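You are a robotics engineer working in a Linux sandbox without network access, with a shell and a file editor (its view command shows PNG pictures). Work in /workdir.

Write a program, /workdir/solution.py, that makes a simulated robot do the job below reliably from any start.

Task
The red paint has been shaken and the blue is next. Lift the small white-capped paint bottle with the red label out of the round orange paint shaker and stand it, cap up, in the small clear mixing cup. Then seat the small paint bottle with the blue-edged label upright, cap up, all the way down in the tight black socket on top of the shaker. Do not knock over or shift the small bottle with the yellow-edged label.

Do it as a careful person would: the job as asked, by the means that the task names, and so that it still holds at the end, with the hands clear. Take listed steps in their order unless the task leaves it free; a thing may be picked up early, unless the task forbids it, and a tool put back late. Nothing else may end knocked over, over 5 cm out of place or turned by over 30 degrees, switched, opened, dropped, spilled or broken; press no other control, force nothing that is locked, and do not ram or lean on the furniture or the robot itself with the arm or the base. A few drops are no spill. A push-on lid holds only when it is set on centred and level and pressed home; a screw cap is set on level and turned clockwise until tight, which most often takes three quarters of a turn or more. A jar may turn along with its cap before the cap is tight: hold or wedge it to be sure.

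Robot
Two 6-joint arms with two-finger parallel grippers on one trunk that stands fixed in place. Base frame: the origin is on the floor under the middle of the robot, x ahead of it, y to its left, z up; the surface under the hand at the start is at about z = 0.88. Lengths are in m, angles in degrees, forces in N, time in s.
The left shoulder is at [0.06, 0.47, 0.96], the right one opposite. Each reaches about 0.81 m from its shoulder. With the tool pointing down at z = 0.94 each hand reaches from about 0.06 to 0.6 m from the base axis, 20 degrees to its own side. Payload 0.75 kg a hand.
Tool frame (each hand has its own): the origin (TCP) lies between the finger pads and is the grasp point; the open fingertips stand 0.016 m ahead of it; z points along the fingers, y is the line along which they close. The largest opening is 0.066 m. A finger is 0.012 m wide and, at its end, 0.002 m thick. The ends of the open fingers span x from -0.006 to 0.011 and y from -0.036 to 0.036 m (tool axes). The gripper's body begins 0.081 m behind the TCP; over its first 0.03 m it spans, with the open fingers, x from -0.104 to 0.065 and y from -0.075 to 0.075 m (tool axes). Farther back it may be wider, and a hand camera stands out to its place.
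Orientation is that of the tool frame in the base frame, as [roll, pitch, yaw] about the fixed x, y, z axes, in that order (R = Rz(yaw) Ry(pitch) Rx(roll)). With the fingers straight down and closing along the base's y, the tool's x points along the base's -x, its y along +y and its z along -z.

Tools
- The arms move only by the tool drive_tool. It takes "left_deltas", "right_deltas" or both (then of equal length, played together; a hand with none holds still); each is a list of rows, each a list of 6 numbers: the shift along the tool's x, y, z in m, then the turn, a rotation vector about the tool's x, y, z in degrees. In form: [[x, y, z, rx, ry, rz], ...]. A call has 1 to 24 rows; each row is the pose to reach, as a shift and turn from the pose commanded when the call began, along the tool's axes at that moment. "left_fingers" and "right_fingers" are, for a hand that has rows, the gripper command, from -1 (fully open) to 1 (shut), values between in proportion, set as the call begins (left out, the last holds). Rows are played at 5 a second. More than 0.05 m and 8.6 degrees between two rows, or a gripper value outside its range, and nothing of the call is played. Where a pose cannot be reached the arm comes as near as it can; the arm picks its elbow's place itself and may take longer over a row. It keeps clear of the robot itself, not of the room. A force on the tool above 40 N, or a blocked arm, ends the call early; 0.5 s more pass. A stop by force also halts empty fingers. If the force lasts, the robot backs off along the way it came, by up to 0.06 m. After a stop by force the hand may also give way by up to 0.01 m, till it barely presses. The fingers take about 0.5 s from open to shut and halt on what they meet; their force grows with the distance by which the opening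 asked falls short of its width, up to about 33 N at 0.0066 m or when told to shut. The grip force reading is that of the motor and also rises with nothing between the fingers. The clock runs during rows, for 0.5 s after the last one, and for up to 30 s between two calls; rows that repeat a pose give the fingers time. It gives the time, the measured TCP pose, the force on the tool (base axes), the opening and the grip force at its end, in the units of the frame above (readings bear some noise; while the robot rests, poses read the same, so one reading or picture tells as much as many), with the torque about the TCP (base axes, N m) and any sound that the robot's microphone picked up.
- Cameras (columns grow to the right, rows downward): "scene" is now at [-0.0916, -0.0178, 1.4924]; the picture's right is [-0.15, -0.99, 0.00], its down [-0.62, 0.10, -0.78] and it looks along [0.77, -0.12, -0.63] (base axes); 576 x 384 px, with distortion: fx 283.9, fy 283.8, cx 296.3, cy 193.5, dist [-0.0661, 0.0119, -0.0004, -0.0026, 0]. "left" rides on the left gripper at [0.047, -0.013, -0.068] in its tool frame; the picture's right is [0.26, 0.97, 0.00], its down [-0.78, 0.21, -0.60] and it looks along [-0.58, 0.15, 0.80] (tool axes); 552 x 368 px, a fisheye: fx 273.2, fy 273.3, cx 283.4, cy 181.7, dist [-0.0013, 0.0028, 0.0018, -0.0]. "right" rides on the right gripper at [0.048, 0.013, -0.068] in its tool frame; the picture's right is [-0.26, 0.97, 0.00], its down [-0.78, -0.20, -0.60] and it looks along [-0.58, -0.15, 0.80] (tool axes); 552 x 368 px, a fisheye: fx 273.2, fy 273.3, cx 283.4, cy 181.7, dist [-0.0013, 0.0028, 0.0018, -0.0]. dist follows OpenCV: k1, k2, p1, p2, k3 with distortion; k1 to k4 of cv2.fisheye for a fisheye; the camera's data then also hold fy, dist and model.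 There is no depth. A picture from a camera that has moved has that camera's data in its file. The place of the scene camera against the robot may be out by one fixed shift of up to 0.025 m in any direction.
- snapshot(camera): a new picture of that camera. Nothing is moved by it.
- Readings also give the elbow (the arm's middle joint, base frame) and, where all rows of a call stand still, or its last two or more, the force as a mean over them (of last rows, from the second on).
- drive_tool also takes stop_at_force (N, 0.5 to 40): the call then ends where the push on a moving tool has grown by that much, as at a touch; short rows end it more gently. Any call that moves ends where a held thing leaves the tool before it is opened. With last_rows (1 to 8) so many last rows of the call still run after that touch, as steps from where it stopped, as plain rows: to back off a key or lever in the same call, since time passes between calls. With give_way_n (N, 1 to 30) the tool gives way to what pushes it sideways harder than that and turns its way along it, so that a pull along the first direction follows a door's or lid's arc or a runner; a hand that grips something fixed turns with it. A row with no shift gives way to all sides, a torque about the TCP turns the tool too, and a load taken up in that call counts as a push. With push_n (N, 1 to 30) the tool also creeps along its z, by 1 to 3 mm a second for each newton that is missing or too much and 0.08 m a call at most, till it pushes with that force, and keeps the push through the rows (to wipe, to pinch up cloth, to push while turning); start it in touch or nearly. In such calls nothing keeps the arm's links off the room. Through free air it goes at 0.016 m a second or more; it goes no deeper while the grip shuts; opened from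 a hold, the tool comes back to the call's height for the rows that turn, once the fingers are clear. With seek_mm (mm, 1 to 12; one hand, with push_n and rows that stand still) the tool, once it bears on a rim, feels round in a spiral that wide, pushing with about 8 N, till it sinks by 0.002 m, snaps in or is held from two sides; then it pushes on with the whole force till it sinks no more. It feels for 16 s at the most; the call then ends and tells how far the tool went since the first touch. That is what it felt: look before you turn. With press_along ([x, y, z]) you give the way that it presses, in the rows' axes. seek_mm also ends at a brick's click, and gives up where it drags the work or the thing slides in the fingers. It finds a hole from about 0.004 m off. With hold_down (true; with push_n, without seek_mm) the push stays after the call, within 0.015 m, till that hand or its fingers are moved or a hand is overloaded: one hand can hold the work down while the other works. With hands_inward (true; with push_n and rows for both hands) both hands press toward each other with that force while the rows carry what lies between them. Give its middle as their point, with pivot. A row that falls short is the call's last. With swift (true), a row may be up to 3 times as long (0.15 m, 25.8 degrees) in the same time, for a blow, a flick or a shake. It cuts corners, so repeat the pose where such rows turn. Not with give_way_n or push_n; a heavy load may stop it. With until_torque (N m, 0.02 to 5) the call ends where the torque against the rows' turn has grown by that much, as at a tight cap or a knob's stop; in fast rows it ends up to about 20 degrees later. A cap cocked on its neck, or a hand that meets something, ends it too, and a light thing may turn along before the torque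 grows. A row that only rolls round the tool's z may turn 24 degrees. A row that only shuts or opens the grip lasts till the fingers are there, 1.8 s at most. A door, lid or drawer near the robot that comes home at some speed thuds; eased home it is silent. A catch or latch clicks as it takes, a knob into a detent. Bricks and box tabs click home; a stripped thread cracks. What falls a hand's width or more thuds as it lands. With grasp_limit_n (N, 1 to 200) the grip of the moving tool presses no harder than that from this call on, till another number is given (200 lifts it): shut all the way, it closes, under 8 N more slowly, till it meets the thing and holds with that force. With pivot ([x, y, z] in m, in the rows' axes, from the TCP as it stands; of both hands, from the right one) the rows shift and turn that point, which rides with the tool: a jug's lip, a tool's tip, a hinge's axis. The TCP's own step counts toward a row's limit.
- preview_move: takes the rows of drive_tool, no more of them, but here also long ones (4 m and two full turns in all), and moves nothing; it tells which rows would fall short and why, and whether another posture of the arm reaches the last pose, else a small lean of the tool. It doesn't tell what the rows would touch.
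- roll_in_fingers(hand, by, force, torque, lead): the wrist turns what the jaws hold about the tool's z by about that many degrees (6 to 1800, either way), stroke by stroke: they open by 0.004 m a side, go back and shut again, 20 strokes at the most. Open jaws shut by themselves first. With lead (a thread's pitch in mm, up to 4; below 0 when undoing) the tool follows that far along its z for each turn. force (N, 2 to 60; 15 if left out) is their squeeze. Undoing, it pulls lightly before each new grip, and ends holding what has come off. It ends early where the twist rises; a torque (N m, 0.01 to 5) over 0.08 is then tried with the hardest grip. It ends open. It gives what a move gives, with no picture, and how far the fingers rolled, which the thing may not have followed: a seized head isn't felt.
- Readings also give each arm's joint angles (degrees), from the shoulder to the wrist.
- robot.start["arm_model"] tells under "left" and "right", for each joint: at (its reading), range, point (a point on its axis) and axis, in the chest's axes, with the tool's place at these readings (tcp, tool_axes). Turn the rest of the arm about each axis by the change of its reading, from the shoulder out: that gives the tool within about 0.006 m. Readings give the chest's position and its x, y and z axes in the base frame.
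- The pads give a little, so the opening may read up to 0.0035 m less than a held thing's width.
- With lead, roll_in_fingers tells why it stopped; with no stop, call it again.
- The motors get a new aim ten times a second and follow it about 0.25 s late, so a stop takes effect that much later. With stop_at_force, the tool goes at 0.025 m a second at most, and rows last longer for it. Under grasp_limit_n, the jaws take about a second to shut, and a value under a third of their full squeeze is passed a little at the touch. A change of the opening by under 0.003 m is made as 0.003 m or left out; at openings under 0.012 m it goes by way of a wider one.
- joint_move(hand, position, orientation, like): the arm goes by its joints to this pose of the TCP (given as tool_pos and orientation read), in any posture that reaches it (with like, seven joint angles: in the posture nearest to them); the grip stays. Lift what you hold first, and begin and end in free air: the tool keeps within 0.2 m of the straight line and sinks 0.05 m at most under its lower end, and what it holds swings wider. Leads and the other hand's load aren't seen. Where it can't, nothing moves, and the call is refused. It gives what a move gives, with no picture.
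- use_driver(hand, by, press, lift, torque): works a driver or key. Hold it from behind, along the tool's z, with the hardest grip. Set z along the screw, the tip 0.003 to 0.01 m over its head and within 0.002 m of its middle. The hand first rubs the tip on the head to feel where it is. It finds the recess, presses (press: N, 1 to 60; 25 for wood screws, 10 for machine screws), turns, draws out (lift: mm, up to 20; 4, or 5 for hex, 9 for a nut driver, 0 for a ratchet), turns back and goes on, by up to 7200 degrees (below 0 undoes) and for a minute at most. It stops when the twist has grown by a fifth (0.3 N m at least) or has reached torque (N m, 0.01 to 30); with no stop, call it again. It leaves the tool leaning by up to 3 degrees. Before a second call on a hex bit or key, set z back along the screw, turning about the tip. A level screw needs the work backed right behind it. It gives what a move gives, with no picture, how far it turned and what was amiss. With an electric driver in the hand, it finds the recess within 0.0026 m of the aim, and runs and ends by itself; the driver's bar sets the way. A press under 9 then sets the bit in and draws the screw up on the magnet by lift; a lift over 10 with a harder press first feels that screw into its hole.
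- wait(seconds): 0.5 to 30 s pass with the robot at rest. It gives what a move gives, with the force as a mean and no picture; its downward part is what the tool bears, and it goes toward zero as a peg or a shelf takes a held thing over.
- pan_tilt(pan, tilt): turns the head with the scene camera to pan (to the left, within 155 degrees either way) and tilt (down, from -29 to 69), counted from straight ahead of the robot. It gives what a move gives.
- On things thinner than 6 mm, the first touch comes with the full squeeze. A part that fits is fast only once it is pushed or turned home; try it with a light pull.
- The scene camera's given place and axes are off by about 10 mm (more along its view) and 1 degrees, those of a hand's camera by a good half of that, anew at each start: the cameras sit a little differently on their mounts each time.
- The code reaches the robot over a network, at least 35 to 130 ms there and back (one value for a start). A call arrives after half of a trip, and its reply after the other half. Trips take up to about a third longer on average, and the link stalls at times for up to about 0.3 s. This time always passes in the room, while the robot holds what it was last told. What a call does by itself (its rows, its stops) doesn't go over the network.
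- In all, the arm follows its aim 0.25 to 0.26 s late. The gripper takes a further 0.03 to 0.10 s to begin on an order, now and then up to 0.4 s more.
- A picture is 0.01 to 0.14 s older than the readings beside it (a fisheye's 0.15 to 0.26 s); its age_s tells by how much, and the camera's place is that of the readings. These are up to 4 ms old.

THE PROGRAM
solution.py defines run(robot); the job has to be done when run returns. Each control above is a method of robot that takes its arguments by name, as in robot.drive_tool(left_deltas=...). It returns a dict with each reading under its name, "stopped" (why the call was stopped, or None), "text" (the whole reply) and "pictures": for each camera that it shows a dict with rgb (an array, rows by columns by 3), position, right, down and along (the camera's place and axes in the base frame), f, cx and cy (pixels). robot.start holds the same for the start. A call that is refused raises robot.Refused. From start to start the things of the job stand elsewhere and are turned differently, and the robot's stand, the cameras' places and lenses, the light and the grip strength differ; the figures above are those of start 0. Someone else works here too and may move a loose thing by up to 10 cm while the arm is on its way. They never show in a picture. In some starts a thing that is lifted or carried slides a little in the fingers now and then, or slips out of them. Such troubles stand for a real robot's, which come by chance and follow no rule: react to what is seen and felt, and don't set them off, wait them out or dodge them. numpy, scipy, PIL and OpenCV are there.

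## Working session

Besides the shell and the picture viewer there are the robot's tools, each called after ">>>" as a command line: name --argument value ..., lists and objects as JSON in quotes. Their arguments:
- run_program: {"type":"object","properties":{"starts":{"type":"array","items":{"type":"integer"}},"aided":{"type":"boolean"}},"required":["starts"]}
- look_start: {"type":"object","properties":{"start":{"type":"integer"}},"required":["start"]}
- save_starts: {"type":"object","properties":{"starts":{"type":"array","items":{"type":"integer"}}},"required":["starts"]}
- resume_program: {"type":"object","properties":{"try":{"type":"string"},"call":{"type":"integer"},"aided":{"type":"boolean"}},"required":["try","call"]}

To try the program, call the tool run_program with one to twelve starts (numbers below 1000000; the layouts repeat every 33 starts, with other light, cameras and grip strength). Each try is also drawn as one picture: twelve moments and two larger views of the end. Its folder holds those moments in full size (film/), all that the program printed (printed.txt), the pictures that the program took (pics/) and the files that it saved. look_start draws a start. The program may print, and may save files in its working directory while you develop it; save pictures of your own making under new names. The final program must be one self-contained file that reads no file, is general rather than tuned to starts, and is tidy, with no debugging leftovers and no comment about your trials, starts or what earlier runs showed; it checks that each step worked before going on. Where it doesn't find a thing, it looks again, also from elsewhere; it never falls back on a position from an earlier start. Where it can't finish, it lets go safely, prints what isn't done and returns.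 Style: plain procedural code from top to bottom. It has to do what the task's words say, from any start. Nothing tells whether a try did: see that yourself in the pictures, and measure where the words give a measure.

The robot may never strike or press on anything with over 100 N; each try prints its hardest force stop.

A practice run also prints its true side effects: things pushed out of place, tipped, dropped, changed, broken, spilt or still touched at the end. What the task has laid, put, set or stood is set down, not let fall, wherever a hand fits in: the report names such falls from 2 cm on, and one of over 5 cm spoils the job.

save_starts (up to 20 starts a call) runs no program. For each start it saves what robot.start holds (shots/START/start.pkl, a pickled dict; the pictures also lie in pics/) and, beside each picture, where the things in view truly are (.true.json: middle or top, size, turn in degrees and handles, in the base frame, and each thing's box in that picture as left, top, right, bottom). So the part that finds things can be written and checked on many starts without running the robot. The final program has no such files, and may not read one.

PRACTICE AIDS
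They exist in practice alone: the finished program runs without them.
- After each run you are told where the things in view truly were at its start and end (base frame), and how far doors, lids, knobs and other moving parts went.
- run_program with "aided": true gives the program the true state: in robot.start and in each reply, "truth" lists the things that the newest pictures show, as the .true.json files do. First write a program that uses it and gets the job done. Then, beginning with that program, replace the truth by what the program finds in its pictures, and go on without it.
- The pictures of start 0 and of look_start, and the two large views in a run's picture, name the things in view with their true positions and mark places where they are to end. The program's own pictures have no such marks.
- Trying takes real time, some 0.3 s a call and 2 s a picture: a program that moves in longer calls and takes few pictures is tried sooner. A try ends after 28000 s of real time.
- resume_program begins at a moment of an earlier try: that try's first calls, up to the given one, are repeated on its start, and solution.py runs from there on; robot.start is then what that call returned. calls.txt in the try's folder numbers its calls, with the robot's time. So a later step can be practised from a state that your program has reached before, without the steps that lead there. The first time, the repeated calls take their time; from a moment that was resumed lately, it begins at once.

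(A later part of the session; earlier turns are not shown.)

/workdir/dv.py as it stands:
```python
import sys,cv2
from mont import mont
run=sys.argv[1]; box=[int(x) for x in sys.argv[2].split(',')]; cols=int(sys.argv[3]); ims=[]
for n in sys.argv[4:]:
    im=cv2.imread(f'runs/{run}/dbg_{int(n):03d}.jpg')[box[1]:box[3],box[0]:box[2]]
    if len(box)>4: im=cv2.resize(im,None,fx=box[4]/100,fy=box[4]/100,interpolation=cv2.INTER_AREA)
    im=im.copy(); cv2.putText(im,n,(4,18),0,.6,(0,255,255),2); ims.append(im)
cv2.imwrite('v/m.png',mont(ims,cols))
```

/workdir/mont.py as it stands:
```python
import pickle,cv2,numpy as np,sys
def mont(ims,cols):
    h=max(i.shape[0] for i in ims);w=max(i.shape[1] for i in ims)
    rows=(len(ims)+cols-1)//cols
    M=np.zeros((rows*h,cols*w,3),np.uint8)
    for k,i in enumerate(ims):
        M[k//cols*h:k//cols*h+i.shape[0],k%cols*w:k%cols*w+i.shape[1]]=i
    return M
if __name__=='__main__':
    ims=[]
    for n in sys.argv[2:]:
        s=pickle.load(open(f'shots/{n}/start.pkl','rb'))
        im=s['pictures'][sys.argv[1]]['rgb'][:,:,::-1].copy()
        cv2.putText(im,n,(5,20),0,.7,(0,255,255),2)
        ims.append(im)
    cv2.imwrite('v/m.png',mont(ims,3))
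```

```bash
cd /workdir && grep -n 'VIEW\|cand cup\|^name' runs/006_start3/notes.txt | cut -c1-130 | head -50; python3 dv.py 006_start3 0,0,1104,736,55 3 1 2 9 10 11 12; python3 -c "
import pickle;s,c=pickle.load(open('runs/006_start3/calls.pkl','rb'));print(s['arm_model']['right'])"
```

```text
15:cand cup 0.0 score 0.93 [0.424 0.11  0.88 ] 1.0 False
17:VIEW 1 ['shaker', 'red', 'cup'] off [-1.  -0.1 -0.2  2.9 -1.7  2.6]
18:name 0.65 [0.596 0.002 0.88 ] None None
19:name 0.56 [0.612 0.014 0.88 ] None None
20:name 0.34 [ 0.503 -0.303  0.88 ] None None
21:name 0.27 [0.435 0.106 0.88 ] None None
22:name 0.26 [ 0.634 -0.092  0.88 ] None None
30:cand cup 0.0 score 1.00 [0.425 0.114 0.88 ] 1.0 False
32:VIEW 2 ['shaker', 'red', 'can 0', 'cup'] off [-0.7  0.2 -0.4  3.1 -2.1  2.6]
33:name 0.45 [0.499 0.208 0.88 ] 0.46 None
34:name 0.42 [0.478 0.162 0.88 ] 0.55 None
35:name 0.39 [0.485 0.182 0.88 ] None None
36:name 0.39 [0.435 0.112 0.88 ] None None
37:name 0.39 [ 0.633 -0.021  0.88 ] None None
47:cand cup 0.0 score 0.97 [0.426 0.115 0.88 ] 0.99 False
49:VIEW 3 ['shaker', 'red', 'can 0', 'can 1', 'cup'] off [-0.8  0.2 -0.5  3.1 -2.1  2.5]
57:cand cup 0.0 score 1.08 [0.425 0.114 0.88 ] 1.0 False
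59:VIEW 4 ['shaker', 'red', 'can 0', 'cup'] off [-0.8  0.1 -0.3  3.1 -2.2  2.6]
66:VIEW 5 ['red', 'can 0'] off [-0.8  0.2 -0.2  3.3 -2.3  2.5]
71:VIEW 6 ['red', 'can 0'] off [-0.8  0.2 -0.2  3.3 -2.4  2.5]
76:VIEW 7 ['red', 'can 0'] off [-0.7  0.1 -0.1  3.3 -2.5  2.5]
80:VIEW 8 ['can 0'] off [-0.7  0.1 -0.1  3.3 -2.5  2.5]
89:cand cup 0.0 score 0.83 [0.423 0.114 0.88 ] 0.99 False
91:VIEW 9 ['shaker', 'can 0', 'cup'] off [-0.7  0.1 -0.2  3.2 -2.3  2.4]
100:cand cup 0.13 score 0.35 [0.515 0.221 0.88 ] None None
101:cand cup 0.13 score 0.19 [0.486 0.181 0.88 ] None None
102:cand cup 0.13 score 0.13 [0.475 0.222 0.88 ] None None
103:VIEW 10 ['shaker', 'can 0'] off [-0.8  0.1 -0.1  3.3 -2.3  2.3]
113:cand cup 0.13 score 0.24 [0.488 0.188 0.88 ] None None
114:cand cup 0.13 score 0.14 [0.488 0.241 0.88 ] None None
115:cand cup 0.13 score 0.13 [0.476 0.224 0.88 ] None None
116:VIEW 11 ['shaker', 'can 0'] off [-0.7  0.1 -0.2  3.3 -2.1  2.4]
133:cand cup 0.0 score 1.00 [0.425 0.114 0.88 ] 0.98 False
135:VIEW 12 ['shaker', 'red', 'can 0', 'can 1', 'cup'] off [-0.7  0.  -0.2  3.2 -2.2  2.4]
144:cand cup 0.0 score 0.97 [0.425 0.114 0.88 ] 1.0 False
146:VIEW 13 ['red', 'can 0', 'cup'] off [-0.8  0.1 -0.2  3.2 -2.2  2.3]
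153:cand cup 0.0 score 0.91 [0.426 0.113 0.88 ] 1.0 False
155:VIEW 14 ['shaker', 'red', 'cup'] off [-0.9  0.1 -0.3  3.4 -2.1  2.3]
164:cand cup 0.0 score 0.91 [0.426 0.113 0.88 ] 1.0 False
166:VIEW 15 ['shaker', 'red', 'cup'] off [-0.9  0.1 -0.3  3.4 -2.1  2.3]
175:cand cup 0.0 score 0.95 [0.424 0.114 0.88 ] 1.0 False
177:VIEW 16 ['shaker', 'red', 'cup'] off [-0.9  0.1 -0.3  3.4 -2.1  2.3]
{'at': [59.93, 15.03, 0.0, 55.11, 0.0, 110.5, 59.82], 'range': [[-175.0, 175.0], [-104.0, 70.0], [0.0, 0.0], [2.0, 178.0], [-175.0, 175.0], [-105.0, 126.0], [-175.0, 175.0]], 'point': [[0.06, -0.47, -0.0481], [0.06, -0.47, 0.0], [0.06, -0.47, 0.0], [0.1278, -0.3529, 0.2743], [0.222, -0.1901, 0.3422], [0.2692, -0.1087, 0.3762], [0.2686, -0.1097, 0.2715]], 'axis': [[0.0, 0.0, 1.0], [-0.8654, 0.501, 0.0], [0.0, 0.0, 0.0], [-0.8654, 0.501, 0.0], [0.4712, 0.814, 0.3398], [-0.8654, 0.501, 0.0], [-0.0056, -0.0095, -0.9999]], 'slides': [False, False, False, False, False, False, False], 'tcp': [0.2681, -0.1106, 0.1765], 'tool_axes': [[-1.0, -0.0012, 0.0048], [-0.0013, 1.0, -0.0095], [-0.0048, -0.0095, -0.9999]]}
```

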